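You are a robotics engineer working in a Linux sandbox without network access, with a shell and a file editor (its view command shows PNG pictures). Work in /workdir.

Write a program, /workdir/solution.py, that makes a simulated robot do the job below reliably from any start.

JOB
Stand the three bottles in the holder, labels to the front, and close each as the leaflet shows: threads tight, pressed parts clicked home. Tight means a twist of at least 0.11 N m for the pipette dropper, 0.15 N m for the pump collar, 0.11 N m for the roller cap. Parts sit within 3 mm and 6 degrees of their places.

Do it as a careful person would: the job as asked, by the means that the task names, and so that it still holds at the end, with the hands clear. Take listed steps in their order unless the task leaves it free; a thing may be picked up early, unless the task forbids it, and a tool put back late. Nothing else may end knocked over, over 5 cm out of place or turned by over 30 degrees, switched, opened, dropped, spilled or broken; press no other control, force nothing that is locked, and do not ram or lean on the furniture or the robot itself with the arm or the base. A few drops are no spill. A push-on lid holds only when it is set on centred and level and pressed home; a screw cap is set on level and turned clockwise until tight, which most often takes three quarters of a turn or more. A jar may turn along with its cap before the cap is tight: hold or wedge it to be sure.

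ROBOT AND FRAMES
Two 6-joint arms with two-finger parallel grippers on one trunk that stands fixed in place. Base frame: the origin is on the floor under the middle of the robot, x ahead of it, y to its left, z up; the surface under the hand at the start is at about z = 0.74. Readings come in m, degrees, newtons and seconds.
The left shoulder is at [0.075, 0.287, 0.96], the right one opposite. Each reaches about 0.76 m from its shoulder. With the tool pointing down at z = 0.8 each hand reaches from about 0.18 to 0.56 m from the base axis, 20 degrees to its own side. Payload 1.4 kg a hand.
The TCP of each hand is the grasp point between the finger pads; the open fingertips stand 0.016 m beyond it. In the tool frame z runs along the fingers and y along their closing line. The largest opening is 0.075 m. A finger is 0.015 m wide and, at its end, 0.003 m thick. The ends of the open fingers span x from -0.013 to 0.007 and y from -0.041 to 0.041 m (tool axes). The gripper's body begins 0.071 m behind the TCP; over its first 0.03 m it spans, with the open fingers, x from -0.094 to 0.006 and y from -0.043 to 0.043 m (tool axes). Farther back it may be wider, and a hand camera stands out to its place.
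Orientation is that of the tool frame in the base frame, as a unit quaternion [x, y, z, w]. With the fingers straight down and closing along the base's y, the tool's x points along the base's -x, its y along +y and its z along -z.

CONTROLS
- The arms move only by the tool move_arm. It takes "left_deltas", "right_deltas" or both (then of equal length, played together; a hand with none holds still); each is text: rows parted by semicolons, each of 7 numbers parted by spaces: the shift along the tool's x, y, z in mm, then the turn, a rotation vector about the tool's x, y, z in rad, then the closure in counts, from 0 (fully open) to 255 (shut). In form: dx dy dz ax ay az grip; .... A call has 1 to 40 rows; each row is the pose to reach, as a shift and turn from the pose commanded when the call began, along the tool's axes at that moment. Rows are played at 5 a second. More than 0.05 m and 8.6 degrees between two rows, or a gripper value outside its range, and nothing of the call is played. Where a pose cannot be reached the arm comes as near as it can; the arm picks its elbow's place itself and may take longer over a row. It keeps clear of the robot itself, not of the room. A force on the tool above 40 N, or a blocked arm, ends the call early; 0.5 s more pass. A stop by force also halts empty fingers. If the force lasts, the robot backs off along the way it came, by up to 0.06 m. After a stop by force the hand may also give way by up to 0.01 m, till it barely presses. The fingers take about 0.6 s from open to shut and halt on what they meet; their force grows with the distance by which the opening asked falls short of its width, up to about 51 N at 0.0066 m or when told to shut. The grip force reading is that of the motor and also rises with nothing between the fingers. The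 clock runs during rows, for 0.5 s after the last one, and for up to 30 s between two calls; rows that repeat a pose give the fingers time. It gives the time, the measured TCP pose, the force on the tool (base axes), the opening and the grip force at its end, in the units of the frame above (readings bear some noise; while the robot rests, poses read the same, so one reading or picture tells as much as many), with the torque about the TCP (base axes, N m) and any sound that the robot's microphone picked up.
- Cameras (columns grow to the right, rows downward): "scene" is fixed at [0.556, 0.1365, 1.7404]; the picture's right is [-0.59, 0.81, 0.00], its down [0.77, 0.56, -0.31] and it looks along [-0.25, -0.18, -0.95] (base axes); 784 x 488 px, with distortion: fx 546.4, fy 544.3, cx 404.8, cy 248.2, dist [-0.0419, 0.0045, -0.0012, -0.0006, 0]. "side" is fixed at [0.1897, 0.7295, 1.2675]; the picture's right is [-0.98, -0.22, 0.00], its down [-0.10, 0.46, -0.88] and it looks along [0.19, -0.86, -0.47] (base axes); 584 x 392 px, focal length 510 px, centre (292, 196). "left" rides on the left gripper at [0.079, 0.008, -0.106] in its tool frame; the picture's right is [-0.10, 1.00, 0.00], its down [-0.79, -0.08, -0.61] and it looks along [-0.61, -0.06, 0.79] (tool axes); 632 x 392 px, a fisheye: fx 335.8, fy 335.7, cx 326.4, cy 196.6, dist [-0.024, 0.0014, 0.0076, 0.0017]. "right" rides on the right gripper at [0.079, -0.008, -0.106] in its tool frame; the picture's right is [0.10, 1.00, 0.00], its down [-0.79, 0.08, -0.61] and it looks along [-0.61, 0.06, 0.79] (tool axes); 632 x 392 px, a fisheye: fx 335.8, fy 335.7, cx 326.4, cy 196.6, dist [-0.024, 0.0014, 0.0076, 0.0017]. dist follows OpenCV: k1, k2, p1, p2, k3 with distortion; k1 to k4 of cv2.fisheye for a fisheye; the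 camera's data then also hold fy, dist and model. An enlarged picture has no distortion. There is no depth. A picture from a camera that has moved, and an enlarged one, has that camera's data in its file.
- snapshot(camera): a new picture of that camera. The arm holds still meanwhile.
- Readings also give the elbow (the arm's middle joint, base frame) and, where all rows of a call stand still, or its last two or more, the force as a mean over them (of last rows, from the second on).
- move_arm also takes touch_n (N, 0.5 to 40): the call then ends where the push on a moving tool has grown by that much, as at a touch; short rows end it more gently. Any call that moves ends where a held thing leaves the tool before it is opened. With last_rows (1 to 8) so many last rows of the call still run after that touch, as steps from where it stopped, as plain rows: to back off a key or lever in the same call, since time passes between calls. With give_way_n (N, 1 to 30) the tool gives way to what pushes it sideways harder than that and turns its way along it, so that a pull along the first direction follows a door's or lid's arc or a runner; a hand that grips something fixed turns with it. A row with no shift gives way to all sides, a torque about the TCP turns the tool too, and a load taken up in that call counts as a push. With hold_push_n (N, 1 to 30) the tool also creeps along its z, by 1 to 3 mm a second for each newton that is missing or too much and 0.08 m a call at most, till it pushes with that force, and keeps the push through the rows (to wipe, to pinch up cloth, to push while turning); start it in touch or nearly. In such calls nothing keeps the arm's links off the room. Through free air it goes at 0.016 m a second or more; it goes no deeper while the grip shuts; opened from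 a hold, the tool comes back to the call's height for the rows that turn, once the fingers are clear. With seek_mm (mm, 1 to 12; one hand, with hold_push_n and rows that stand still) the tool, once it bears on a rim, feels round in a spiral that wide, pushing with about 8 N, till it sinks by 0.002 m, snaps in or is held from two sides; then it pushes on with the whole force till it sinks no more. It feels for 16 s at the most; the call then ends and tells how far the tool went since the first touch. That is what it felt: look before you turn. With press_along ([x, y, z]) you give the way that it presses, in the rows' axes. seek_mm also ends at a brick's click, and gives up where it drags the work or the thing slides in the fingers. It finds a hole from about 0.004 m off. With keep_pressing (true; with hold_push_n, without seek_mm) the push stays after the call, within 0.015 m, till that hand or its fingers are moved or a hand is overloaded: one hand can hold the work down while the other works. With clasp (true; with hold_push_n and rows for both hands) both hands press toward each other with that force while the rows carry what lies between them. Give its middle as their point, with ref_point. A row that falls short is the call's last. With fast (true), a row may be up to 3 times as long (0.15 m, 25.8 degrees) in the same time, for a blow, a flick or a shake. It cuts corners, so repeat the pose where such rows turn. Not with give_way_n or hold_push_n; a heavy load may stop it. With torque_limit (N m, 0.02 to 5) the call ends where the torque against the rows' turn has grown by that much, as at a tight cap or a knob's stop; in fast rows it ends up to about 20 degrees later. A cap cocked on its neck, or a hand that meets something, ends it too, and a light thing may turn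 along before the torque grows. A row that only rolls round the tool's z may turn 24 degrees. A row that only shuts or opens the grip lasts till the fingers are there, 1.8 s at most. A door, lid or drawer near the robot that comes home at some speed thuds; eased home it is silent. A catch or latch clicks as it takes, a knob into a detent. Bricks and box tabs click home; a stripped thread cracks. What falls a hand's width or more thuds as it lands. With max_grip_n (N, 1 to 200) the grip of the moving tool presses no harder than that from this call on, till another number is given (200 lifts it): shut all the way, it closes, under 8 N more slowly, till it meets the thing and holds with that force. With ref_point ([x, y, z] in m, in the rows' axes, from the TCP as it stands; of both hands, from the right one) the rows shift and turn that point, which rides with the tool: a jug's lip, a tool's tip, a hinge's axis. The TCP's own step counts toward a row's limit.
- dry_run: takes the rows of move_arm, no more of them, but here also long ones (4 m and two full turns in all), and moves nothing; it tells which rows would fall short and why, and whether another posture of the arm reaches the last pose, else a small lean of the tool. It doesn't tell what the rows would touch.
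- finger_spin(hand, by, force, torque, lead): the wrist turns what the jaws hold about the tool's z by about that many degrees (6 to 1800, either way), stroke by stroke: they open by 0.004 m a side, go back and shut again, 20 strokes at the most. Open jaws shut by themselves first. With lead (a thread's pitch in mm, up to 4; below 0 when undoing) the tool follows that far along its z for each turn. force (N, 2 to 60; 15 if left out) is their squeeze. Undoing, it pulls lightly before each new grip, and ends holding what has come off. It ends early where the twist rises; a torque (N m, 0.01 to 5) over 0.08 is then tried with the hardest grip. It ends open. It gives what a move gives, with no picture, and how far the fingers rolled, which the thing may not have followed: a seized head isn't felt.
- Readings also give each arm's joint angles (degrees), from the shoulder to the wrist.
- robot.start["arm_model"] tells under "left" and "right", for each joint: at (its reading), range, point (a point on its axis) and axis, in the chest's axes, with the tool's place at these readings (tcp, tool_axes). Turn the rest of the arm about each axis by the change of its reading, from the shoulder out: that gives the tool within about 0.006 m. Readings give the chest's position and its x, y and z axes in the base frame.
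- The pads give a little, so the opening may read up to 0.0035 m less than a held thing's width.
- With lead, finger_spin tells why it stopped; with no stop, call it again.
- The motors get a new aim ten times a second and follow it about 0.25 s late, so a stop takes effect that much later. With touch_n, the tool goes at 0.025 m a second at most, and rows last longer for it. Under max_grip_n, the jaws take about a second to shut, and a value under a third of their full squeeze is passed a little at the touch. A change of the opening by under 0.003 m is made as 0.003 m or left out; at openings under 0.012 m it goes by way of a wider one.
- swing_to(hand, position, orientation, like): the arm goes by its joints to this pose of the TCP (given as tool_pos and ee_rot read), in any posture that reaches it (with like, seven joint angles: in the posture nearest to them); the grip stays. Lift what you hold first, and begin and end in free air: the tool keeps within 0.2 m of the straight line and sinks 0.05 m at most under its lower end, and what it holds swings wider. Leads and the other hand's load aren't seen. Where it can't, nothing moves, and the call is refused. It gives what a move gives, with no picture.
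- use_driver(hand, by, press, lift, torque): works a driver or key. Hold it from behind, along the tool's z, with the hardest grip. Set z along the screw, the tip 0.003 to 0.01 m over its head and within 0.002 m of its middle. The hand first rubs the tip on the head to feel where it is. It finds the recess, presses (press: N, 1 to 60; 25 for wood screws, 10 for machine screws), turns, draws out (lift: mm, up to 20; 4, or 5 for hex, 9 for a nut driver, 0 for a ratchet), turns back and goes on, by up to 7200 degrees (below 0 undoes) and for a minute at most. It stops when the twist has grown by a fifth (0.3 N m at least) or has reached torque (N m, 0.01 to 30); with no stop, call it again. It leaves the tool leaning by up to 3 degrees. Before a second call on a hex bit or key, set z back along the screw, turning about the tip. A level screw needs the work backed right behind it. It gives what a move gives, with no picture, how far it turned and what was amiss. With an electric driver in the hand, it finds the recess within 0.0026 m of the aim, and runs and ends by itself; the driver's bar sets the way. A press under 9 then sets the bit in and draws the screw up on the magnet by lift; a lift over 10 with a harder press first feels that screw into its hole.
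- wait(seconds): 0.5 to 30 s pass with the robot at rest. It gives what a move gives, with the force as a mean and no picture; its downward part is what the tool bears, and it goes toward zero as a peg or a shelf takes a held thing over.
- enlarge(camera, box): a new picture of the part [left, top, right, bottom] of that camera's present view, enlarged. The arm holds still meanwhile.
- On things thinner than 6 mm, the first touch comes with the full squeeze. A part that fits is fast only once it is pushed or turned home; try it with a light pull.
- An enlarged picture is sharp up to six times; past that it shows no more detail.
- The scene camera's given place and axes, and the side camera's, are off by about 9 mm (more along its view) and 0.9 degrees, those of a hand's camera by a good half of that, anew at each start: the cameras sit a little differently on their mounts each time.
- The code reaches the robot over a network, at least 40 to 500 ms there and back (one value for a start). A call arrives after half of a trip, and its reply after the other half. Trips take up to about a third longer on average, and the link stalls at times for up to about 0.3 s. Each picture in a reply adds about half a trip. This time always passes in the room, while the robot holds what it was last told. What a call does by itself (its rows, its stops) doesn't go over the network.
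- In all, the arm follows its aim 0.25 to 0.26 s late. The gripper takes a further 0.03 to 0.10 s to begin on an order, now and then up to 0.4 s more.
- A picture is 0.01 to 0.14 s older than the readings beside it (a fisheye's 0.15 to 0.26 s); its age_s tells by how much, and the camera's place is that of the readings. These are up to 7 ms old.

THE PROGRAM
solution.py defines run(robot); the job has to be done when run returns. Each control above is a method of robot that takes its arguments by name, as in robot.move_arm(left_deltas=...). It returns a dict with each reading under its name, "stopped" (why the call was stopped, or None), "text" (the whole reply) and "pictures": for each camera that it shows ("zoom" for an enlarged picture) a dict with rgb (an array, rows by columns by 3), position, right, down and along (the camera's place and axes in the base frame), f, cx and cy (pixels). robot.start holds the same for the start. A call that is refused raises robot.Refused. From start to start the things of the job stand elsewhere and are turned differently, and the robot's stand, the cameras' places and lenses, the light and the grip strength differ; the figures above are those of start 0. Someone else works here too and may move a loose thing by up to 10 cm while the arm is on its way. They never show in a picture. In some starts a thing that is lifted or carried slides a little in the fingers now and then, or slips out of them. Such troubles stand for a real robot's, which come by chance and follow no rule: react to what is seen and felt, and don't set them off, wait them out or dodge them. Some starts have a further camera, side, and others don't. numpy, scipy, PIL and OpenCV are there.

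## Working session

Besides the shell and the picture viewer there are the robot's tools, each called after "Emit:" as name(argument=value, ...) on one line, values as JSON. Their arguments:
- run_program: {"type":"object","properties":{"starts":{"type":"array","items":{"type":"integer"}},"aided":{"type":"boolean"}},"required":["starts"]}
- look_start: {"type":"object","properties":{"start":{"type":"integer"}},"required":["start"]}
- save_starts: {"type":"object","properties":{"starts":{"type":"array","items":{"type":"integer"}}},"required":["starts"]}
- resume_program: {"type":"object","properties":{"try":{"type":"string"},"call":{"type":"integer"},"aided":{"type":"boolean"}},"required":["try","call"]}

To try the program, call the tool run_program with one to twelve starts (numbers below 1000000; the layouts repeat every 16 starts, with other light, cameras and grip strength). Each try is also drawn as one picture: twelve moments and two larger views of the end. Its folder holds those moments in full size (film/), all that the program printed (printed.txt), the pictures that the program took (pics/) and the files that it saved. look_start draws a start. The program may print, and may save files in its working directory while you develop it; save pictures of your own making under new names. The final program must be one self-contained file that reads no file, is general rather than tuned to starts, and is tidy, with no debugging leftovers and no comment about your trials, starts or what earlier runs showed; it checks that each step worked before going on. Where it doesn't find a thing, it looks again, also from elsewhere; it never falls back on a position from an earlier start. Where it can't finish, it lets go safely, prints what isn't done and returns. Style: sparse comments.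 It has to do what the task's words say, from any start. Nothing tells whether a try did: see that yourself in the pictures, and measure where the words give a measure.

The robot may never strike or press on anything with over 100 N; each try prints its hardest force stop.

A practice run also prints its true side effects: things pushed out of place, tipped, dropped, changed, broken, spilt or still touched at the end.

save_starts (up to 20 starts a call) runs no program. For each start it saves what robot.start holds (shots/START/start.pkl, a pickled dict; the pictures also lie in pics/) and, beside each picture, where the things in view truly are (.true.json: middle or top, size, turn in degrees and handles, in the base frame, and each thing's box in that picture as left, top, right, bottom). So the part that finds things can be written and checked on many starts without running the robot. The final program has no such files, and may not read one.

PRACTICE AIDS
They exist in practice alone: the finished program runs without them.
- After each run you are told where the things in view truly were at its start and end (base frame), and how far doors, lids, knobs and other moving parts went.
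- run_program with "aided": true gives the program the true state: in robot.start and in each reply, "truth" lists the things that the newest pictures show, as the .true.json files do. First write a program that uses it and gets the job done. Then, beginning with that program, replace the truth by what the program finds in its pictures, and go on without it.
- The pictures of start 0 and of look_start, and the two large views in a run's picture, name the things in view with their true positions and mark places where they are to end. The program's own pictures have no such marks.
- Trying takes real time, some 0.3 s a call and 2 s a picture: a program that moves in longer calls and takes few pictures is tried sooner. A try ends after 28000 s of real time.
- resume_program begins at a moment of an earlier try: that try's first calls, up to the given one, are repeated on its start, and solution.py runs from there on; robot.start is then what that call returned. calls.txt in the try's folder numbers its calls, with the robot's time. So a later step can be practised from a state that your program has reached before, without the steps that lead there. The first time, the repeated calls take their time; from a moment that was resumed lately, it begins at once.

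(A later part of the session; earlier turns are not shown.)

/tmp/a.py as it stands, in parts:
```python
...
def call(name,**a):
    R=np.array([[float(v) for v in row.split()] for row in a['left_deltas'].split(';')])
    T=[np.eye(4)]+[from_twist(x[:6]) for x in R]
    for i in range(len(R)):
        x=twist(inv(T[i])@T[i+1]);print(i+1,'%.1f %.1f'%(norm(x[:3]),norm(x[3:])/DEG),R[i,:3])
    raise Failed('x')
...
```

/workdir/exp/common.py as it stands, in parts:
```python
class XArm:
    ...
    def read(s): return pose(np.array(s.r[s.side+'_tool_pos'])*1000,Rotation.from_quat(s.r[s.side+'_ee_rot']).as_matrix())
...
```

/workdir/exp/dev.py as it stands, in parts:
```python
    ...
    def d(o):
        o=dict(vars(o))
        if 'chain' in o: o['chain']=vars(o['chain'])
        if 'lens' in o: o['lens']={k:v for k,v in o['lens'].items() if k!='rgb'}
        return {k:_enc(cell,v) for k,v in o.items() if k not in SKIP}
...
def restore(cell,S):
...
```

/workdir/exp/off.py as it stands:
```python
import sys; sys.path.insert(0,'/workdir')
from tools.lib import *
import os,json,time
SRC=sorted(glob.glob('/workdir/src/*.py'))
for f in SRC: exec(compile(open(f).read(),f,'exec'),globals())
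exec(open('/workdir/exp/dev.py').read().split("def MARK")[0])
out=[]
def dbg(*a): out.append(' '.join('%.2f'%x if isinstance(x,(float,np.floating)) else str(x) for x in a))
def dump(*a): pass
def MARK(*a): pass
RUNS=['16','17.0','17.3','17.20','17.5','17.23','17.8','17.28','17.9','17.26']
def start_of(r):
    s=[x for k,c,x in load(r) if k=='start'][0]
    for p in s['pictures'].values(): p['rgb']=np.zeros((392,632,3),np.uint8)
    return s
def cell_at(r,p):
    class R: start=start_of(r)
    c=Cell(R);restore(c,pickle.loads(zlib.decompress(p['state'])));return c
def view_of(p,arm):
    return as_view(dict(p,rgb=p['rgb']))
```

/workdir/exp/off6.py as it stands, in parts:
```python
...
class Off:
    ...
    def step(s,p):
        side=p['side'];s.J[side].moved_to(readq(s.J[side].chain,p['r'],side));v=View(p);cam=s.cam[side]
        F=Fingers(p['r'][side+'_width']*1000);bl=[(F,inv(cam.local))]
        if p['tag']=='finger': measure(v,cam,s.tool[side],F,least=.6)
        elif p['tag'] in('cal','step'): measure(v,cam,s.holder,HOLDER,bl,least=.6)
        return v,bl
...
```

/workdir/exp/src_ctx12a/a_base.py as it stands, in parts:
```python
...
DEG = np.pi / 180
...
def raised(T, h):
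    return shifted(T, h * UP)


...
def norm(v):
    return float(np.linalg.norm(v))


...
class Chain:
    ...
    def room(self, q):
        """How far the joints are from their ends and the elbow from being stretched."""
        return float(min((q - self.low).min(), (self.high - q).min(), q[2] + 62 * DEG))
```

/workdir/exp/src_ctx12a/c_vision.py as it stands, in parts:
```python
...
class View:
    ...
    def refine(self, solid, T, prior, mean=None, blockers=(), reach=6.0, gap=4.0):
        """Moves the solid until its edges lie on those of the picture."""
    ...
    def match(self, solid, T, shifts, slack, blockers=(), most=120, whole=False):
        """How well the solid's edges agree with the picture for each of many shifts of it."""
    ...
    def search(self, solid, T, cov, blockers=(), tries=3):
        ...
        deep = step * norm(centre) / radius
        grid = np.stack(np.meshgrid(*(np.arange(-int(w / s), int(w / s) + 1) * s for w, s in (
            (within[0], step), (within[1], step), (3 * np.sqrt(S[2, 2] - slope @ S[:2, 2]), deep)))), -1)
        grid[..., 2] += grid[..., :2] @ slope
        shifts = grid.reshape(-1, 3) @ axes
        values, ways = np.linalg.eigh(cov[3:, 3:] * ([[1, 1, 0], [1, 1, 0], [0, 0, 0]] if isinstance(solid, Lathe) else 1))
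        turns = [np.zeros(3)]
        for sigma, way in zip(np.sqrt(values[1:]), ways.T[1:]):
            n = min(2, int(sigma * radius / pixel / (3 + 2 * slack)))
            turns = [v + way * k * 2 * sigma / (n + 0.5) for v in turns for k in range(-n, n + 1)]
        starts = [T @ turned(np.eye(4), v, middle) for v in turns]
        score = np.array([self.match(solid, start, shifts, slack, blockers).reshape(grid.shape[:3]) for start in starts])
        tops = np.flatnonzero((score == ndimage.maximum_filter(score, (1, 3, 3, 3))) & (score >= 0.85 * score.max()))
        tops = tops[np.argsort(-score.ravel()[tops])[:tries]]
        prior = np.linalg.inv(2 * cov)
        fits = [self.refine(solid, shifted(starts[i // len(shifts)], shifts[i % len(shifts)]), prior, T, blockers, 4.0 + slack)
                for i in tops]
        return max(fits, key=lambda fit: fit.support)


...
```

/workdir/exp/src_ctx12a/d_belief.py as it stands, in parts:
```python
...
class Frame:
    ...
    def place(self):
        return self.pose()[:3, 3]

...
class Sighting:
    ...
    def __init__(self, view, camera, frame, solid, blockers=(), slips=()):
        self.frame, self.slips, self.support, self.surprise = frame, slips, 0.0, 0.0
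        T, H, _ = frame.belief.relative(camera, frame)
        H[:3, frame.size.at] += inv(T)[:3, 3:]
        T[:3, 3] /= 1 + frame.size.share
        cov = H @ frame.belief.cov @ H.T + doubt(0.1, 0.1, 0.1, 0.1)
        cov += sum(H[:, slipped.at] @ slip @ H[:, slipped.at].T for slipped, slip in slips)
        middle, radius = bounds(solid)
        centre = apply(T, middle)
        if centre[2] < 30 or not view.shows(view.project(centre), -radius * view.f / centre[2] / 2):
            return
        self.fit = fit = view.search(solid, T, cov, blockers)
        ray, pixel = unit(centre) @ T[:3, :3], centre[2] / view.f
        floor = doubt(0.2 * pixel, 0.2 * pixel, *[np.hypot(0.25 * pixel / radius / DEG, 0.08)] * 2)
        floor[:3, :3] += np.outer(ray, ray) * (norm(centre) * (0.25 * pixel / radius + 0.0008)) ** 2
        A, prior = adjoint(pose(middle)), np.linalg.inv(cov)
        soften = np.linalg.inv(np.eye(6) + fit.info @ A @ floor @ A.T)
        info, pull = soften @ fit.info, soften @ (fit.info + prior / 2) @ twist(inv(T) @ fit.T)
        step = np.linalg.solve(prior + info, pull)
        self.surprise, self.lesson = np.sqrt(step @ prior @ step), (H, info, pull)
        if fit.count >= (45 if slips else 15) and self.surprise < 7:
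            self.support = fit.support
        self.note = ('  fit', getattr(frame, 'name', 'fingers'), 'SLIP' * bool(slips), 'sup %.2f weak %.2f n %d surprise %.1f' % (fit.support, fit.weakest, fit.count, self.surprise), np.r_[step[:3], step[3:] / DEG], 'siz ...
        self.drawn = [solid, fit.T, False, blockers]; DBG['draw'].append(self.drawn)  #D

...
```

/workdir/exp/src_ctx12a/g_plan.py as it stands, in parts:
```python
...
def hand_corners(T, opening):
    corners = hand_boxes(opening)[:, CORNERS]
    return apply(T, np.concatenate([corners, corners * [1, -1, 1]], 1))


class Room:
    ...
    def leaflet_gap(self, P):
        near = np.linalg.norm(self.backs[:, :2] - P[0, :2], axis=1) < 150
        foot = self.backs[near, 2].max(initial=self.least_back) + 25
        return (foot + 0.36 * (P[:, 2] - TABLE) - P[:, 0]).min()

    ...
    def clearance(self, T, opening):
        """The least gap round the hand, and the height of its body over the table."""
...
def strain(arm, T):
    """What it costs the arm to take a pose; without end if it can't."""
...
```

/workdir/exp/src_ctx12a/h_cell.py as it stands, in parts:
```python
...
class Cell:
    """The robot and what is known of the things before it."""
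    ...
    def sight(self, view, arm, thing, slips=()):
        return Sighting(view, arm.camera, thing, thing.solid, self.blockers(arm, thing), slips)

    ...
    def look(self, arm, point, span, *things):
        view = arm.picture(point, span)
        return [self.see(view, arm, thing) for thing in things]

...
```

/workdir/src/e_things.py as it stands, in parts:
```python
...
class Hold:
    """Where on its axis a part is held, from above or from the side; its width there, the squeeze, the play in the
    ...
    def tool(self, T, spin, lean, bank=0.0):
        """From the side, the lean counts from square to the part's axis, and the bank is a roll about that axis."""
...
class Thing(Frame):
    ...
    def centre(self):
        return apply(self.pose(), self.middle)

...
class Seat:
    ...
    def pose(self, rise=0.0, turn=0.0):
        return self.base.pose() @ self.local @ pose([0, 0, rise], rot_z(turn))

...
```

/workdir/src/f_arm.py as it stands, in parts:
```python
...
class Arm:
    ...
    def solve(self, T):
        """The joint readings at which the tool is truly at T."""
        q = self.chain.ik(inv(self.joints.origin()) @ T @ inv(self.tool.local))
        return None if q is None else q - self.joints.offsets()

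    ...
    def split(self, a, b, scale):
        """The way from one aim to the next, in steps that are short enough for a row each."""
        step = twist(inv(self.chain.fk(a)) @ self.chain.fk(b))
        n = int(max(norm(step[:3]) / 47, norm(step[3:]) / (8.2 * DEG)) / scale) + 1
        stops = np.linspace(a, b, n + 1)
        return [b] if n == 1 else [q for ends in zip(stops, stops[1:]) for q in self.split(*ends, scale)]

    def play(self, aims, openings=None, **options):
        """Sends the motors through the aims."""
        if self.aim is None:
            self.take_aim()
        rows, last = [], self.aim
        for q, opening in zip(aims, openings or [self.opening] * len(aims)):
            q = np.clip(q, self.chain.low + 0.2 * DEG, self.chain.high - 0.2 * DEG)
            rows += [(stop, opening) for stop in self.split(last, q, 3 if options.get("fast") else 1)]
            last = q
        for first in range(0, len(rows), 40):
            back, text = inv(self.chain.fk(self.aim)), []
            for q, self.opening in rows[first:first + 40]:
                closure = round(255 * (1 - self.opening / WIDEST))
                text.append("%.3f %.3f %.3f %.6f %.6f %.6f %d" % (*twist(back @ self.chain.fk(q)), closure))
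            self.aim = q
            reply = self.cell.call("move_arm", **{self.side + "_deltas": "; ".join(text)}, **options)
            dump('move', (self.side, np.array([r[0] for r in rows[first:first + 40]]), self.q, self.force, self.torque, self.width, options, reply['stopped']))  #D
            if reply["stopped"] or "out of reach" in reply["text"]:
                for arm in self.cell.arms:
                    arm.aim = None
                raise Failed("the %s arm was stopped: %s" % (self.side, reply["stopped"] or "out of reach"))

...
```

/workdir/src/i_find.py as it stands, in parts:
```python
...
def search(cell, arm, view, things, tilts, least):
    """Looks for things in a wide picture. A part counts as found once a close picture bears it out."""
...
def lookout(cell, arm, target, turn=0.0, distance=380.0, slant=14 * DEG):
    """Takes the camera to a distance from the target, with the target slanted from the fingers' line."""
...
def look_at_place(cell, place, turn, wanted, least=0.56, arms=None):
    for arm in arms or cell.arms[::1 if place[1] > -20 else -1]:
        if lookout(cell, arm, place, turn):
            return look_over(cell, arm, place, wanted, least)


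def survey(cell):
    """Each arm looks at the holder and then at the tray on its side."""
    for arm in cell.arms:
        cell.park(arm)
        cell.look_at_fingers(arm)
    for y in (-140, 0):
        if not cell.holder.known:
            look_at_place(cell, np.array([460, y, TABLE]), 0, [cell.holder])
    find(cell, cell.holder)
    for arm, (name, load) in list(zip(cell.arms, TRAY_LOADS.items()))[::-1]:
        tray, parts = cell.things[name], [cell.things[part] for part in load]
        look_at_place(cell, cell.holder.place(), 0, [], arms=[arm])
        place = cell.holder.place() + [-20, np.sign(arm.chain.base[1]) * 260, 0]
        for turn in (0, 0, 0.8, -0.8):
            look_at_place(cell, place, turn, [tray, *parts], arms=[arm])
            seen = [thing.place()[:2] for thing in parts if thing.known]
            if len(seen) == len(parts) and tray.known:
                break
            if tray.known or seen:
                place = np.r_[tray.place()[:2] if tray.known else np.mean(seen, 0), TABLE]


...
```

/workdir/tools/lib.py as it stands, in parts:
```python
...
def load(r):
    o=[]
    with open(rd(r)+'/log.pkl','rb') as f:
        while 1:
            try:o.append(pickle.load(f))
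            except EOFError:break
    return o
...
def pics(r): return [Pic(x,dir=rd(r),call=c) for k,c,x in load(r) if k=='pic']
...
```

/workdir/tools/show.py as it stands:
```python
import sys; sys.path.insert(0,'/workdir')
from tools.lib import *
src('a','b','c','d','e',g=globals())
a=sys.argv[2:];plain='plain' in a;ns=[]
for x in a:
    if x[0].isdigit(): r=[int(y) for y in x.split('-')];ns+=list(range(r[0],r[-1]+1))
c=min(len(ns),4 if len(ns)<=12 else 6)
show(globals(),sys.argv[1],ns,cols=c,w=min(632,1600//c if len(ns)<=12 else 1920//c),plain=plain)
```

```bash
cd /workdir; bash tools/l.sh 38.59 0 43 "settle|hover|close in|label|direct|line up|swung|sink|down|turn|rivals|guesses|fit (pump|ball|collar|wiper|button|dropper)" 170 | head -70; sed -n 1,119p src/d_belief.py | sed -n '60,119p'
```

```text
[0] ===== survey t=0 real 0
[3] pic 1 f 340
[3] fit fingers sup 0.86 weak 0.59 n 114 s 1.4 [-2.14 -2.79 3.59 -0.14 -0.51 0.63]
[6] STILL MOVING [1.48 -0.88 1.95]
[8] pic 2 f 337
[8] fit fingers sup 0.87 weak 0.75 n 116 s 1.9 [-6.26 -5.37 4.62 -0.13 0.23 0.41]
[9] LOOK right [460. -140. 740.] ['holder']
[10] pic 3 f 545
[10] fit holder sup 0.80 weak 0.66 n 438 s 0.9 [0.42 3.8 -0.96 0.59 0.44 0.24]
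[10] FOUND holder [587.13 -125.65 762.97] [-0. -0. 1.] <holder [586 -122 740 776] y-85 t0>
[11] LOOK right [589.13 -125.51 740.] []
[12] pic 4 f 547
[12] fit holder sup 0.78 weak 0.70 n 532 s 1.1 [-0.56 -2.75 -0.47 -0.28 0.31 -0.13]
[13] LOOK right [568.08 -384.76 740.] ['grey tray', 'rack', 'dropper', 'pump', 'collar', 'button', 'ball', 'wiper']
[14] pic 5 f 544
[14] NOT SEEN holder
[14] fit rack sup 0.92 weak 0.80 n 199 s 4.6 [2.43 -7.96 3.97 -0.12 0.37 16.46]
[14] FOUND rack [594.77 -353.3 776.01] [0. 0. 1.] <rack [526 -357 740 808] y-81 t0>
[14] fit grey tray sup 0.94 weak 0.56 n 188 s 1.7 [-1.16 -2.36 -7.45 -0.26 -0.08 0.01]
[14] FOUND grey tray [521.03 -360.75 749.96] [-0. 0. 1.] 
[15] pic 6 f 1137
[15] FOUND dropper [456.1 -322.15 756.69] [-0.85 0.52 0.] <droppe [461 -321 744 769] y155 t90>
[16] pic 7 f 1658
[16] FOUND pump [597.97 -389.44 788.97] [-0. 0.01 1.] <pump [603 -382 750 829] y-81 t0>
[17] pic 8 f 1752
[17] FOUND collar [531.69 -412.17 751.31] [0.01 -0. 1.] <collar [539 -406 744 758] y-81 t0>
[18] pic 9 f 1731
[19] pic 10 f 1752
[19] FOUND ball [524.78 -361.94 755.23] [0. 0. 1.] <ball [531 -357 744 766] y-81 t0>
[20] pic 11 f 1641
[20] FOUND wiper [518.04 -311.79 750.82] [-0. -0. 1.] <wiper [523 -307 744 757] y-81 t0>
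[21] LOOK right [520.37 -362.68 740.] ['button']
[22] pic 12 f 550
[22] fit holder sup 0.77 weak 0.46 n 174 s 1.7 [-5.97 -0.9 0.33 -0.22 0.22 0.46]
[22] fit rack sup 0.86 weak 0.66 n 189 s 1.2 [-1.92 -0.94 0.78 -0. 0.23 -0.06]
[22] fit grey tray sup 0.96 weak 0.79 n 207 s 1.5 [-0.49 -0.37 0.13 -0.2 0.07 0.04]
[23] pic 13 f 1718
[23] FOUND button [451.53 -370.93 751.17] [0.01 0. 1.] <button [459 -368 744 758] y-81 t0>
[25] LOOK left [589.7 -124.35 740.] []
[26] pic 14 f 543
[26] NOT SEEN holder sup 0.24 weak 0.11 n 548 s 2.3 [23.68 2.93 37.34 1.92 -3.37 -1.47]
[26] fit rack sup 0.50 weak 0.01 n 99 s 4.4 [77.65 -57.3 -47.08 -0.06 -5.9 6.61]
[26] fit grey tray SLIP sup 0.56 weak 0.05 n 82 s 3.9 [-29.34 7.57 20.07 -1.61 2.75 -4.7]
[27] LOOK left [568.51 136.32 740.] ['white tray', 'brown', 'green', 'blue', 'cap', 'cover']
[28] pic 15 f 549
[28] NOT SEEN holder sup 0.21 weak 0.04 n 152 s 5.6 [-3.6 -42. -0.76 -2.27 0.91 -2.49]
[28] NOT SEEN rack
[28] NOT SEEN grey tray
[29] pic 16 f 1656
[29] fit cover sup 0.52 weak 0.25 n 302 s 3.5 [-1.14 4.61 14.59 -0.54 -2.47 0.09]
[29] FOUND cover [474.06 112.11 767.1] [-0.04 0.01 1.] <cover [444 184 744 791] y-88 t0>
[30] pic 17 f 1452
[31] pic 18 f 1786
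[31] fit brown sup 0.48 weak 0.20 n 344 s 5.7 [11.92 19.65 19.02 -1.35 4.8 8.79]
[31] FOUND brown [614.4 26.67 783.03] [0.01 0.07 1.] <brown [584 105 744 818] y-88 t0>
[32] pic 19 f 1374
[33] pic 20 f 1686
[34] pic 21 f 1795
[35] pic 22 f 1844
[36] pic 23 f 1844
[37] pic 24 f 1495
[38] pic 25 f 1519
[38] fit white tray sup 0.71 weak 0.37 n 228 s 4.0 [-0.53 1.38 16.48 -1.15 0.85 -0.59]
[38] FOUND white tray [537.43 74.55 750.02] [-0. 0. 1.] <white [518 145 740 751] y-88 t0>
[39] LOOK left [537.44 74.55 740.] ['green', 'blue', 'cap']
[40] pic 26 f 548
[40] NOT SEEN holder SLIP sup 0.36 weak 0.05 n 246 s 5.7 [40.1 3.48 36.09 2.76 -4.67 -0.93]
[40] NOT SEEN rack
[40] fit white tray SLIP sup 0.73 weak 0.45 n 256 s 3.7 [-11. -2.9 -3.3 -0.84 2.44 0.52]
[40] NOT SEEN grey tray
        J = np.zeros((6, len(self.belief.cov))) if self.parent is None else self.parent.jacobian()
        J[:, self.at] += adjoint(self.pose())
        return J

    def correct(self, step):
        self.local = self.local @ from_twist(step)

    def loosen(self, cov):
        self.belief.cov[self.at, self.at] += cov

    def put(self, parent, local, cov):
        self.parent, self.local = parent, local
        self.belief.cov[self.at] = self.belief.cov[:, self.at] = 0
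        self.loosen(cov)

    def attach(self, parent):
        """Changes the parent and keeps all that is known."""
        self.local, H, _ = self.belief.relative(parent, self)
        self.parent = parent
        A = np.eye(len(self.belief.cov))
        A[self.at] = H
        self.belief.cov = A @ self.belief.cov @ A.T

    def rename_axes(self, turn, point=(0, 0, 0)):
        T, A = turned(np.eye(4), turn, np.array(point)), np.eye(len(self.belief.cov))
        self.local, A[self.at, self.at] = self.local @ T, adjoint(inv(T))
        self.belief.cov = A @ self.belief.cov @ A.T


class Size:
    """By what share something looks bigger than its solid. One picture can't tell that from its being nearer."""

    def __init__(self, belief, sigma):
        self.share = 0.0
        self.at = belief.add(self, np.array([[sigma ** 2]]))

    def correct(self, step):
        self.share += step[0]


class Joints(Frame):
    """An arm's end. Each joint is read off by a lasting error, by one that wanders with the posture, and by its play."""

    ERRORS = np.array([[1.2, 1.2, 1.2, 2.0, 2.0, 2.0],
                       [0.08, 0.12, 0.12, 0.3, 0.35, 0.25],
                       [0.15, 0.03, 0.03, 0.45, 0.4, 0.3]]) * DEG
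    JOLT = np.diag((ERRORS * [[0], [2.5], [2]]).ravel() ** 2)

    def __init__(self, belief, chain, q):
        self.chain, self.q, self.errors = chain, q, np.zeros((3, 6))
        self.foot = Frame(belief, belief.room, pose(chain.base), doubt(2, 3, 0.3, 0.3))
        super().__init__(belief, self.foot, None, np.diag(self.ERRORS.ravel() ** 2))

    def origin(self):
        return self.foot.pose() @ pose(-self.chain.base)

    def offsets(self):
        """The errors that will still hold after a move."""
        return self.errors[:2].sum(0)
```

```bash
cd /workdir; python3 tools/show.py 38.59 4 14 15; sed -n 1,59p src/d_belief.py
```

```text
# ---------------------------------------------------------------- keeping track

def doubt(xy, z, tilt, yaw):
    """The covariance of a pose in its own frame, from millimetres and degrees."""
    return np.diag(np.array([xy, xy, z, tilt * DEG, tilt * DEG, yaw * DEG]) ** 2)


def about(T, point, cov):
    """A covariance that is given in the room's axes at a point, as one of the pose T."""
    A = adjoint(inv(T) @ pose(point))
    return A @ cov @ A.T


class Belief:
    """One Kalman filter over the poses of the arms, their cameras and the things."""

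    def __init__(self):
        self.frames = []
        self.cov = np.zeros((0, 0))
        self.room = Frame(self, None, np.eye(4), np.zeros((6, 6)))

    def add(self, frame, cov):
        self.frames.append(frame)
        self.cov = block_diag(self.cov, cov)
        return slice(len(self.cov) - len(cov), len(self.cov))

    def relative(self, a, b):
        """The pose of b in a, its derivative by the state, and its covariance."""
        T = b.pose()
        H = adjoint(inv(T)) @ (b.jacobian() - a.jacobian())
        return inv(a.pose()) @ T, H, H @ self.cov @ H.T

    def update(self, H, info, pull):
        gain = self.cov @ H.T @ np.linalg.inv(np.eye(len(H)) + info @ H @ self.cov @ H.T)
        self.cov = self.cov - gain @ info @ H @ self.cov
        self.cov = (self.cov + self.cov.T) / 2
        step = gain @ pull
        for frame in self.frames:
            frame.correct(step[frame.at])

    def assume(self, H, residual, sigma):
        info = np.diag(1 / np.square(sigma))
        self.update(H, info, info @ residual)


class Frame:
    """An uncertain pose that rides on a parent."""

    def __init__(self, belief, parent, local, cov):
        self.belief, self.parent, self.local = belief, parent, local
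        self.at = belief.add(self, cov)

    def pose(self):
        return self.local if self.parent is None else self.parent.pose() @ self.local

    def place(self):
        return self.pose()[:3, 3]

    def jacobian(self):
```

View /workdir/v/a.jpg

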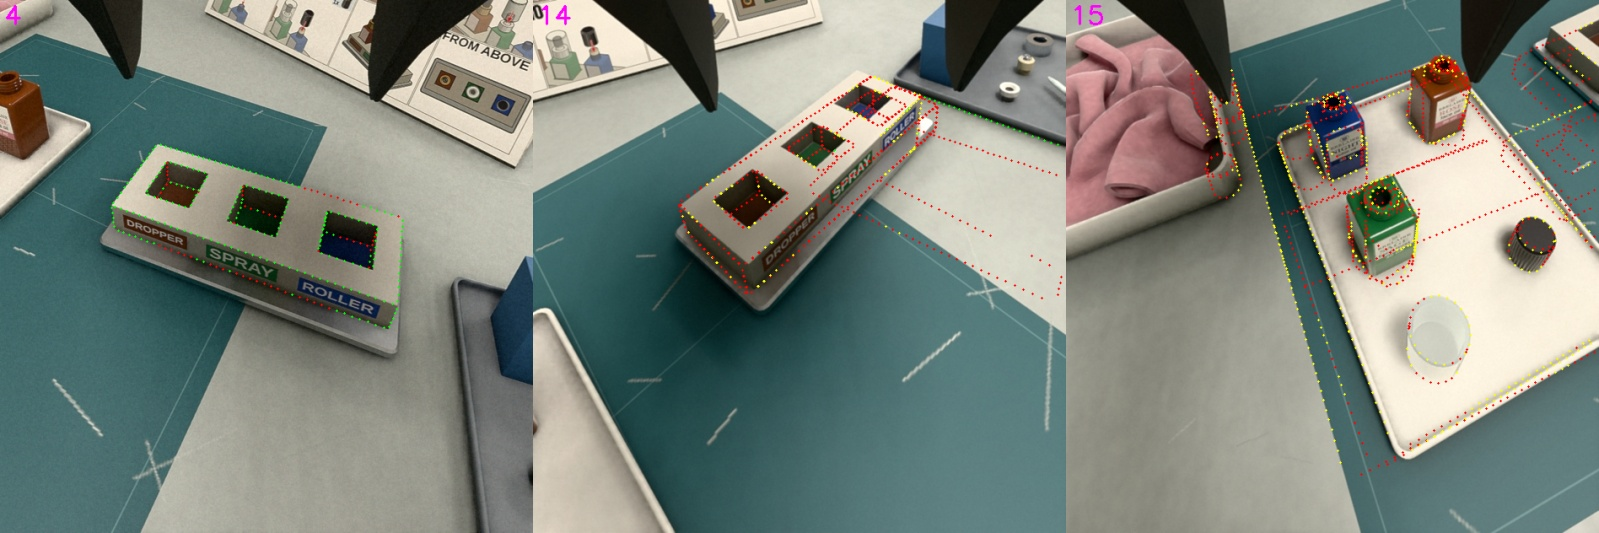

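```bash
cd /workdir; python3 - <<'E'
import glob,re,collections,numpy as np
rows=[]
for f in sorted(glob.glob('runs/0[23][0-9]_*/log.txt')):
    if int(f[5:8])<26: continue
    prev=''
    for l in open(f):
        m=re.match(r'\[(\d+)\]\s+fit (.+?) (SLIP)? ?sup ([\d.]+) weak ([\d.]+) n (\d+) surprise ([\d.]+) \[(.*?)\]',l)
        if m:
            st=np.array([float(x) for x in m[8].split()]);rows.append((f[5:-8],int(m[1]),m[2].strip(),bool(m[3]),float(m[4]),float(m[5]),int(m[6]),float(m[7]),np.linalg.norm(st[:3])))
print(len(rows))
big=[r for r in rows if r[8]>14]
print(len(big))
for r in big:
    if r[4]<0.62 or r[5]<0.25: print('%s [%d] %s slip %d sup %.2f weak %.2f n %d s %.1f step %.0f'%r)
E
for f in runs/03*/log.txt; do awk '/LOOK left/{if(!s){s=1;next}} s==1&&/holder/{print FILENAME,$0;s=2}' $f; done | sed -E 's/runs.//; s/.log.txt//; s/  +/ /g; s/size.*//' | awk '{print $1,$4,$5,$6,$7,$8,$9,$10,$11,$12,$13,$14}' | sort -k4 | awk '/NOT|SEEN|SLIP/ || $4<0.72' | head -20
```

```text
16581
232
028_start50 [23] holder slip 0 sup 0.60 weak 0.46 n 549 s 1.7 step 19
028_start56 [155] dropper slip 1 sup 0.57 weak 0.25 n 275 s 2.4 step 19
030_start50 [21] holder slip 0 sup 0.60 weak 0.48 n 549 s 1.6 step 14
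030_start50 [23] holder slip 0 sup 0.58 weak 0.44 n 191 s 2.6 step 14
031_start43 [452] holder slip 1 sup 0.59 weak 0.27 n 126 s 2.2 step 24
031_start44 [14] holder slip 0 sup 0.51 weak 0.30 n 551 s 1.6 step 14
031_start44 [383] holder slip 1 sup 0.79 weak 0.07 n 59 s 4.6 step 32
032_start48 [327] pump slip 1 sup 0.54 weak 0.25 n 55 s 3.5 step 20
032_start48 [327] collar slip 1 sup 0.58 weak 0.05 n 262 s 4.0 step 21
033_start2 [352] dropper slip 1 sup 0.49 weak 0.16 n 132 s 1.9 step 17
033_start4 [21] holder slip 0 sup 0.60 weak 0.41 n 552 s 2.0 step 30
033_start4 [111] cover slip 1 sup 0.41 weak 0.06 n 96 s 3.6 step 31
034_start15 [162] blue bottle slip 0 sup 0.43 weak 0.13 n 256 s 4.0 step 21
034_start8 [45] grey tray slip 0 sup 0.77 weak 0.09 n 35 s 3.7 step 15
035_start23 [501] pump slip 1 sup 0.47 weak 0.31 n 133 s 5.0 step 18
035_start23 [898] pump slip 1 sup 0.71 weak 0.04 n 48 s 6.7 step 34
035_start31 [253] wiper slip 1 sup 0.81 weak 0.02 n 185 s 3.2 step 18
035_start34 [409] cover slip 1 sup 0.61 weak 0.29 n 276 s 3.3 step 18
036_start66 [168] dropper slip 1 sup 0.59 weak 0.36 n 257 s 3.7 step 27
036_start66 [388] cover slip 1 sup 0.60 weak 0.44 n 161 s 2.0 step 19
036_start79 [222] dropper slip 1 sup 0.61 weak 0.33 n 128 s 2.7 step 17
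037_start70 [19] holder slip 1 sup 0.60 weak 0.26 n 118 s 1.7 step 14
037_start74 [688] ball slip 0 sup 0.49 weak 0.39 n 134 s 3.9 step 22
037_start82 [172] dropper slip 1 sup 0.60 weak 0.42 n 271 s 3.8 step 27
038_start59 [26] rack slip 0 sup 0.50 weak 0.01 n 99 s 4.4 step 107
038_start59 [26] grey tray slip 1 sup 0.56 weak 0.05 n 82 s 3.9 step 36
038_start59 [29] cover slip 0 sup 0.52 weak 0.25 n 302 s 3.5 step 15
038_start59 [31] brown bottle slip 0 sup 0.48 weak 0.20 n 344 s 5.7 step 30
038_start59 [45] white tray slip 1 sup 0.63 weak 0.24 n 198 s 3.8 step 25
038_start59 [49] white tray slip 1 sup 0.56 weak 0.41 n 256 s 3.7 step 19
038_start59 [60] white tray slip 1 sup 0.61 weak 0.29 n 198 s 3.6 step 24
038_start59 [63] holder slip 1 sup 0.51 weak 0.06 n 324 s 6.3 step 72
038_start59 [63] white tray slip 1 sup 0.49 weak 0.10 n 210 s 5.3 step 50
038_start59 [68] holder slip 1 sup 0.48 weak 0.13 n 408 s 5.8 step 65
038_start59 [68] white tray slip 1 sup 0.53 weak 0.06 n 181 s 5.1 step 48
038_start59 [71] holder slip 1 sup 0.50 weak 0.05 n 247 s 5.4 step 71
038_start59 [71] white tray slip 1 sup 0.53 weak 0.27 n 213 s 5.1 step 40
038_start59 [110] rack slip 0 sup 0.67 weak 0.07 n 26 s 5.2 step 27
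038_start59 [113] white tray slip 0 sup 0.64 weak 0.14 n 190 s 4.8 step 23
038_start59 [180] white tray slip 1 sup 0.49 weak 0.07 n 98 s 6.6 step 55
038_start59 [197] holder slip 1 sup 0.46 weak 0.14 n 408 s 5.8 step 64
038_start59 [197] green bottle slip 1 sup 0.61 weak 0.46 n 189 s 3.6 step 38
038_start59 [219] white tray slip 1 sup 0.46 weak 0.22 n 245 s 6.0 step 40
038_start59 [326] holder slip 1 sup 0.68 weak 0.06 n 136 s 4.4 step 56
038_start59 [344] holder slip 1 sup 0.49 weak 0.08 n 89 s 1.7 step 21
038_start59 [391] blue bottle slip 1 sup 0.61 weak 0.45 n 286 s 2.3 step 18
033_start4 holder sup 0.60 weak 0.41 n 552 surprise 2.0 [-17.61 22.42
030_start50 holder sup 0.60 weak 0.48 n 549 surprise 1.6 [ 3.11
038_start68 holder sup 0.66 weak 0.51 n 277 surprise 2.2 [-18.72 17.98
034_start4 holder sup 0.67 weak 0.53 n 551 surprise 2.1 [-18.49 22.65
038_start59 SEEN holder sup 0.24 weak 0.11 n 548 surprise 2.3 [23.68
036_start67 SEEN holder sup 0.24 weak 0.13 n 546 surprise 1.6 [
033_start3 SEEN holder sup 0.24 weak 0.17 n 556 surprise 1.7 [
```

```bash
cd /workdir; sed -n '/^def pics/,/^def /p' tools/lib.py | head -20; cat > exp/firstlook.py <<'E'
exec(open('/workdir/exp/off.py').read())
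import re
def first(r):
    a,b=r.split('.');L=open('/workdir/runs/%03d_start%s/log.txt'%(int(a),b)).read()
    return int(re.search(r'LOOK left.*?\] pic (\d+)',L,re.S)[1])
if not os.path.exists('/workdir/exp/first.pkl'):
    D={}
    for d in sorted(glob.glob('/workdir/runs/03[0-8]_*')):
        r='%d.%s'%(int(d.split('/')[-1][:3]),d.split('start')[1])
        try: n=first(r);p=[p for p in pics(r) if p['n']==n][0];D[r]=(p,start_of(r))
        except Exception as e: print(r,e)
    pickle.dump(D,open('/workdir/exp/first.pkl','wb'))
D=pickle.load(open('/workdir/exp/first.pkl','rb'));res=[]
for r,(p,st) in D.items():
    class R: start=st
    c=Cell(R);restore(c,pickle.loads(zlib.decompress(p['state'])));arm=c.arms[0]
    if not c.holder.known: continue
    t=time.time();s=c.sight(view_of(p,arm),arm,c.holder);res.append((round(s.support,2),r,round(s.fit.weakest,2),round(time.time()-t,1)))
print(len(res),sorted(res)[:12],np.mean([x[0] for x in res]),np.mean([x[3] for x in res]))
E
python3 exp/firstlook.py
```

```text
def pics(r): return [Pic(x,dir=rd(r),call=c) for k,c,x in load(r) if k=='pic']
def sheet(ims,cols,name,w=520,h=None,rgb=True):
30.44 'NoneType' object is not subscriptable
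30.49 'NoneType' object is not subscriptable
30.50 'NoneType' object is not subscriptable
30.53 'NoneType' object is not subscriptable
30.56 'NoneType' object is not subscriptable
30.63 'NoneType' object is not subscriptable
31.41 'NoneType' object is not subscriptable
31.42 'NoneType' object is not subscriptable
31.43 'NoneType' object is not subscriptable
31.44 'NoneType' object is not subscriptable
31.46 'NoneType' object is not subscriptable
31.53 'NoneType' object is not subscriptable
32.48 'NoneType' object is not subscriptable
32.51 'NoneType' object is not subscriptable
32.52 'NoneType' object is not subscriptable
32.54 'NoneType' object is not subscriptable
32.55 'NoneType' object is not subscriptable
32.61 'NoneType' object is not subscriptable
33.1 'NoneType' object is not subscriptable
33.15 'NoneType' object is not subscriptable
33.2 'NoneType' object is not subscriptable
33.3 'NoneType' object is not subscriptable
33.4 'NoneType' object is not subscriptable
33.8 'NoneType' object is not subscriptable
34.11 'NoneType' object is not subscriptable
34.15 'NoneType' object is not subscriptable
34.2 'NoneType' object is not subscriptable
34.3 'NoneType' object is not subscriptable
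34.4 'NoneType' object is not subscriptable
34.8 'NoneType' object is not subscriptable
35.20 'NoneType' object is not subscriptable
35.23 'NoneType' object is not subscriptable
35.24 'NoneType' object is not subscriptable
35.31 'NoneType' object is not subscriptable
35.33 'NoneType' object is not subscriptable
35.34 'NoneType' object is not subscriptable
36.47 'NoneType' object is not subscriptable
36.66 'NoneType' object is not subscriptable
36.67 'NoneType' object is not subscriptable
36.71 'NoneType' object is not subscriptable
36.72 'NoneType' object is not subscriptable
36.79 'NoneType' object is not subscriptable
37.64 'NoneType' object is not subscriptable
37.65 'NoneType' object is not subscriptable
37.70 'NoneType' object is not subscriptable
37.74 'NoneType' object is not subscriptable
37.82 'NoneType' object is not subscriptable
37.95 'NoneType' object is not subscriptable
38.37 'NoneType' object is not subscriptable
38.38 'NoneType' object is not subscriptable
38.40 'NoneType' object is not subscriptable
38.59 'NoneType' object is not subscriptable
38.60 'NoneType' object is not subscriptable
38.68 'NoneType' object is not subscriptable
0 [] nan nan
numpy/_core/fromnumeric.py:3860: RuntimeWarning: Mean of empty slice.
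  return _methods._mean(a, axis=axis, dtype=dtype,
numpy/_core/_methods.py:144: RuntimeWarning: invalid value encountered in scalar divide
  ret = ret.dtype.type(ret / rcount)
```

```bash
cd /workdir; rm exp/first.pkl; sed -i 's/\\\] pic (\\d+)/\\]\\s+pic (\\d+)/' exp/firstlook.py; python3 exp/firstlook.py 2>&1 | tail -8
```

```text
49 [(0.23, '33.3', 0.16, 0.3), (0.24, '36.67', 0.14, 0.2), (0.24, '38.59', 0.12, 0.2), (0.46, '33.4', 0.26, 0.2), (0.59, '30.50', 0.46, 0.2), (0.66, '38.68', 0.51, 0.1), (0.67, '34.4', 0.53, 0.2), (0.71, '30.53', 0.62, 0.2), (0.72, '31.53', 0.63, 0.2), (0.74, '32.52', 0.58, 0.2), (0.74, '33.2', 0.66, 0.2), (0.74, '34.2', 0.67, 0.2)] 0.743673469387755 0.19795918367346937
```

```bash
cd /workdir; cp src/c_vision.py /tmp/c0.py; for k in 0.5 0.65; do sed "s/n = min(2, int(sigma \* radius \/ pixel \/ (3 + 2 \* slack)))/n = min(2, int(sigma * radius \/ pixel \/ (3 + 2 * slack) + $k))/" /tmp/c0.py > src/c_vision.py; python3 exp/firstlook.py; done; cp /tmp/c0.py src/c_vision.py; python3 - <<'E'
import sys; sys.path.insert(0,'/workdir')
from tools.ed import *
sub('src/c_vision.py','''        return max(fits, key=lambda fit: fit.support)
''','''        best = max(fits, key=lambda fit: fit.support)
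        if slack > 2:
            again = [self.refine(solid, best.T, prior, T, blockers, reach) for reach in (9.0, 15.0)]
            best = max([best] + again, key=lambda fit: fit.support)
        return best
''')
E
python3 exp/firstlook.py
```

```text
49 [(0.61, '30.50', 0.42, 0.7), (0.66, '38.68', 0.51, 0.5), (0.67, '33.4', 0.53, 0.9), (0.68, '34.4', 0.51, 0.8), (0.71, '30.53', 0.62, 0.7), (0.72, '31.53', 0.63, 0.7), (0.73, '36.67', 0.51, 0.7), (0.74, '32.52', 0.58, 0.8), (0.74, '33.2', 0.66, 0.8), (0.74, '34.2', 0.67, 0.8), (0.74, '35.20', 0.56, 0.8), (0.74, '35.34', 0.63, 0.8)] 0.7814285714285713 0.7306122448979592
49 [(0.61, '30.50', 0.42, 0.8), (0.66, '38.68', 0.51, 0.4), (0.67, '33.4', 0.53, 0.8), (0.68, '34.4', 0.51, 0.9), (0.71, '30.53', 0.62, 0.8), (0.72, '31.53', 0.63, 0.8), (0.73, '36.67', 0.51, 0.7), (0.74, '32.52', 0.58, 0.9), (0.74, '33.2', 0.66, 0.8), (0.74, '34.2', 0.67, 0.7), (0.74, '35.20', 0.56, 0.8), (0.74, '35.34', 0.63, 0.8)] 0.7814285714285713 0.7469387755102042
49 [(0.23, '33.3', 0.16, 0.4), (0.27, '38.59', 0.12, 0.4), (0.59, '30.50', 0.46, 0.3), (0.66, '38.68', 0.51, 0.2), (0.67, '33.4', 0.52, 0.3), (0.68, '34.4', 0.51, 0.3), (0.71, '30.53', 0.62, 0.3), (0.72, '31.53', 0.63, 0.3), (0.73, '36.67', 0.52, 0.4), (0.74, '32.52', 0.58, 0.3), (0.74, '33.2', 0.66, 0.3), (0.74, '34.2', 0.67, 0.3)] 0.7591836734693876 0.3020408163265306
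```

```bash
cd /workdir; cp /tmp/c0.py src/c_vision.py; python3 - <<'E'
import sys; sys.path.insert(0,'/workdir')
from tools.ed import *
sub('src/c_vision.py','n = min(2, int(sigma * radius / pixel / (3 + 2 * slack)))','n = min(2, int(sigma * radius / pixel / (3 + 2 * slack) + 0.5 * (radius > 60)))')
sub('src/d_belief.py','''        if fit.count >= (45 if slips else 15) and self.surprise < 7:''','''        if fit.count >= (45 if slips else 15) and self.surprise < 7 and (norm(step[:3]) < 13 or fit.weakest > 0.2):''')
sub('src/i_find.py','''        look_at_place(cell, cell.holder.place(), 0, [], arms=[arm])
''','''        for turn in (0, 0.5, -0.5):
            if lookout(cell, arm, cell.holder.place(), turn) and all(cell.look(arm, cell.holder.place(), 380, cell.holder)):
                break
''')
sub('src/f_arm.py','''            self.aim = q
            reply = self.cell.call("move_arm", **{self.side + "_deltas": "; ".join(text)}, **options)
''','''            reply = self.cell.call("move_arm", **{self.side + "_deltas": "; ".join(text)}, **options)
            self.aim = q
''')
E
python3 exp/firstlook.py; bash tools/l.sh 38.60 44 68 "settle|pic |fit |hover|close in|LOOK|NOT SEEN|guesses|rivals|label" 170; ls runs/038_start60/pics | wc -l; grep -n "pic " runs/038_start60/log.txt | awk -F'[][]' '$2>=49 && $2<=64' | awk '{print $3}' | tr '\n' ' '
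```

```text
49 [(0.61, '30.50', 0.42, 0.9), (0.66, '38.68', 0.51, 0.5), (0.67, '33.4', 0.53, 0.9), (0.68, '34.4', 0.51, 0.8), (0.71, '30.53', 0.62, 0.8), (0.72, '31.53', 0.63, 0.8), (0.73, '36.67', 0.51, 0.8), (0.74, '32.52', 0.58, 0.9), (0.74, '33.2', 0.66, 0.8), (0.74, '34.2', 0.67, 0.8), (0.74, '35.20', 0.56, 0.8), (0.74, '35.34', 0.63, 0.9)] 0.7814285714285713 0.7836734693877551
[44] ===== held brown t=91 real 103
[44] turn 0.000 cost 1.969 rise 0.000
[46] TROUBLE dropped brown in row 5
[49] ===== brown t=100 real 110
[52] GLIMPSED brown [686.65 232.76 762.45] [0.83 0.01 -0.56] <brown [671 237 737 788] y-88 t104>
[53] STILL MOVING [-0.72 1.13 2.23]
[59] STILL MOVING [1.98 -0.86 -1.22]
[61] FOUND brown [681.8 229.15 762.94] [0.96 0.04 -0.27] <brown [671 237 737 788] y-88 t104>
[61] PLAN direct brown inf here inf there 1.474
[61] PLAN brown inf left h 52 lean -36 spin 0 bank -30 via None
[61] TROUBLE no arm can take the brown to its place
[64] ===== green t=137 real 182
[64] PLAN direct green 1.055 here 0.016 there 0.195
[64] PLAN green 1.055 left h 48 lean 15 spin 0 bank 0 via None
288
24 25 26 27 28 29 
```

```bash
cd /workdir; python3 tools/show.py 38.60 24 28 29 plain; cp v/a.jpg v/b.jpg; python3 - <<'E'
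from PIL import Image
a=Image.open('/workdir/v/b.jpg');import glob
f=sorted(glob.glob('/workdir/runs/038_start60/film/*'));print([x.split('/')[-1] for x in f])
g=sorted(glob.glob('/workdir/runs/038_start59/film/*'))
b=Image.open(f[-1]).convert('RGB');c=Image.open(g[-1]).convert('RGB');print(b.size)
W=Image.new('RGB',(1600,a.size[1]+500));W.paste(a,(0,0));W.paste(b.resize((800,500)),(0,a.size[1]));W.paste(c.resize((800,500)),(800,a.size[1]));W.save('/workdir/v/a.jpg')
E
```

```text
['00_0s.png', '01_33s.png', '02_74s.png', '03_99s.png', '04_135s.png', '05_207s.png', '06_271s.png', '07_395s.png', '08_492s.png', '09_614s.png', '10_853s.png', '11_903s.png']
(640, 400)
```

View /workdir/v/a.jpg

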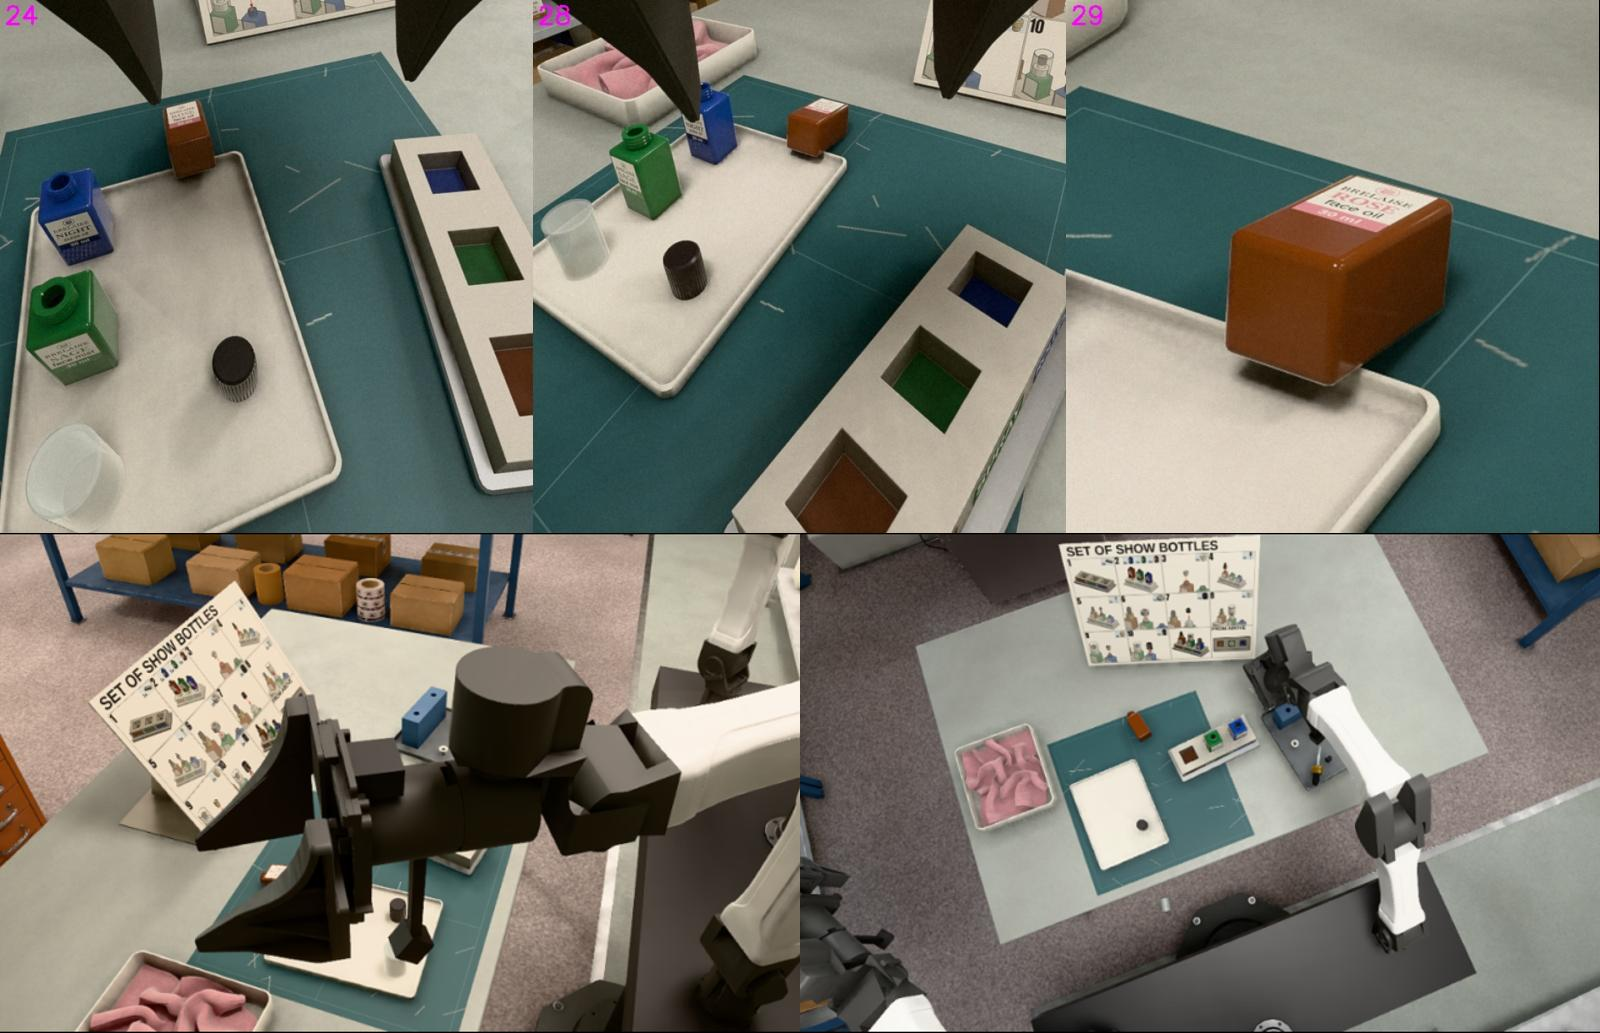

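```bash
cd /workdir; cat > /tmp/a.py <<'E'
exec(open('/workdir/exp/off.py').read())
np.set_printoptions(precision=1,suppress=True,linewidth=200)
r='38.60'
m=[x for k,c,x in load(r) if k=='mark' and c==64][-1];c=cell_at(r,dict(state=m[1]))
p=c.things['brown bottle'];room=c.room(p);arm=c.arms[0];print(p.centre(),room.least_back)
for h in (52,35,20):
  hold=Hold(h,34,35,2.5,True)
  for lean in (28,40,46,55,65):
    T=hold.tool(p.pose(),0,lean*DEG);q=arm.solve(T)
    print(h,lean,T[:3,3],None if q is None else q/DEG,'%.1f %.1f'%(strain(arm,T),strain(arm,raised(T,14))),np.array(room.clearance(T,47)),'leaf %.0f'%room.leaflet_gap(hand_corners(T,47).reshape(-1,3)))
print(arm.chain.low/DEG,arm.chain.high/DEG)
E
python3 /tmp/a.py; python3 - <<'E'
import json,glob
for s in range(16):
    T={}
    for f in glob.glob('/workdir/shots/%d/pics/*.true.json'%s)+glob.glob('/workdir/shots/%d/*.true.json'%s):
        d=json.load(open(f));d=d if isinstance(d,list) else d.get('things',d)
        for t in d: T[t['name']]=t
    g=lambda n:[round(x*1000) for x in T[n].get('middle',T[n].get('centre'))[:2]]+[round(T[n].get('turn',T[n].get('yaw',0)))] if n in T else None
    print(s,'holder',g('capping holder'),'wt',g('show bottle tray'),'gt',g('closure tray'),'leaf',g('show bottle leaflet'),T.get('show bottle leaflet',{}).get('size'),'cloth',g('face cloth tray'))
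E
```

```text
[681.8 229.2 762.9] 608.1129474270524
52 28 [694.1 229.6 770.8] None inf inf [-0.8 43. ] leaf -1
52 40 [692.1 229.6 770.6] None inf inf [15.8 40.5] leaf 24
52 46 [690.5 229.5 770.2] None inf inf [12.3 38.7] leaf 38
52 55 [688.1 229.4 769.1] [ -7.4  72.5 -44.9 -64.    6.9   7.6] 0.7 0.8 [ 7.3 27.8] leaf 47
52 65 [685.8 229.3 767.6] [ -7.9  64.3 -22.1 -88.6   8.6   6.8] 0.0 0.0 [-7.7  1.3] leaf 49
35 28 [677.8 229.  775.4] None inf inf [17.2 47.6] leaf 17
35 40 [675.7 228.9 775.2] None inf inf [12.9 45.1] leaf 42
35 46 [674.1 228.9 774.7] None inf inf [10.1 43.3] leaf 56
35 55 [671.8 228.8 773.7] [ -7.7  66.5 -33.9 -69.    7.1   7.8] 0.1 0.2 [ 7.8 32.4] leaf 65
35 65 [669.5 228.7 772.2] [ -8.3  60.2 -14.8 -91.7   8.8   7. ] 0.0 0.0 [-7.7  5.9] leaf 67
20 28 [663.4 228.4 779.5] None inf inf [20.  51.6] leaf 33
20 40 [661.3 228.4 779.3] None inf inf [16.8 49.2] leaf 58
20 46 [659.7 228.3 778.8] [ -7.5  73.3 -52.4 -48.3   5.7   8.5] 2.3 2.7 [13.5 47.4] leaf 71
20 55 [657.4 228.2 777.8] [ -8.   62.1 -26.1 -72.3   7.3   8. ] 0.0 0.0 [ 5.8 36.4] leaf 81
20 65 [655.  228.1 776.2] [ -8.6  56.8  -9.  -94.2   9.    7.2] 0.0 0.0 [-12.8   9.9] leaf 83
[-173.  -88.  -88. -178.  -88. -118.] [148. 118.  85.  -2.  88. 118.]
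0 holder [390, -100, -134] wt [403, 207, -86] gt [370, -320, -90] leaf [673, -160, -98] [0.42, 0.193, 0.265] cloth None
1 holder [476, -91, 113] wt [449, 166, -116] gt [420, -320, -90] leaf None None cloth None
2 holder [391, -190, -172] wt [465, 94, -86] gt [412, -372, -92] leaf None None cloth [595, 365, -90]
3 holder [493, -75, -154] wt [543, 119, -88] gt [532, -373, -88] leaf None None cloth None
4 holder [544, -163, -22] wt [559, 93, -126] gt [527, -372, -85] leaf None None cloth None
5 holder [441, -154, 21] wt [454, 130, -76] gt [419, -350, -88] leaf None None cloth [595, 365, -90]
6 holder [426, -129, -63] wt [448, 146, -79] gt [420, -370, -90] leaf None None cloth [595, 365, -90]
7 holder [461, -114, -36] wt [470, 88, -92] gt [414, -343, -91] leaf None None cloth [595, 365, -90]
8 holder [392, 3, -97] wt [432, 245, -105] gt [410, -258, -91] leaf None None cloth None
9 holder [469, -193, 124] wt None gt [416, -413, -93] leaf [689, -291, -90] [0.42, 0.193, 0.265] cloth [595, 315, -90]
10 holder [478, -116, -64] wt None gt [472, -372, -88] leaf None None cloth None
11 holder [586, -122, -85] wt [518, 145, -88] gt [526, -357, -81] leaf None None cloth None
12 holder [499, 60, -11] wt [537, 275, -88] gt [517, -207, -100] leaf None None cloth None
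13 holder [417, -61, -34] wt [441, 196, -90] gt [419, -272, -86] leaf [728, 9, -85] [0.42, 0.193, 0.265] cloth None
14 holder [522, -71, 150] wt None gt [470, -270, -90] leaf None None cloth None
15 holder [513, 33, -66] wt None gt [466, -221, -90] leaf None None cloth None
```

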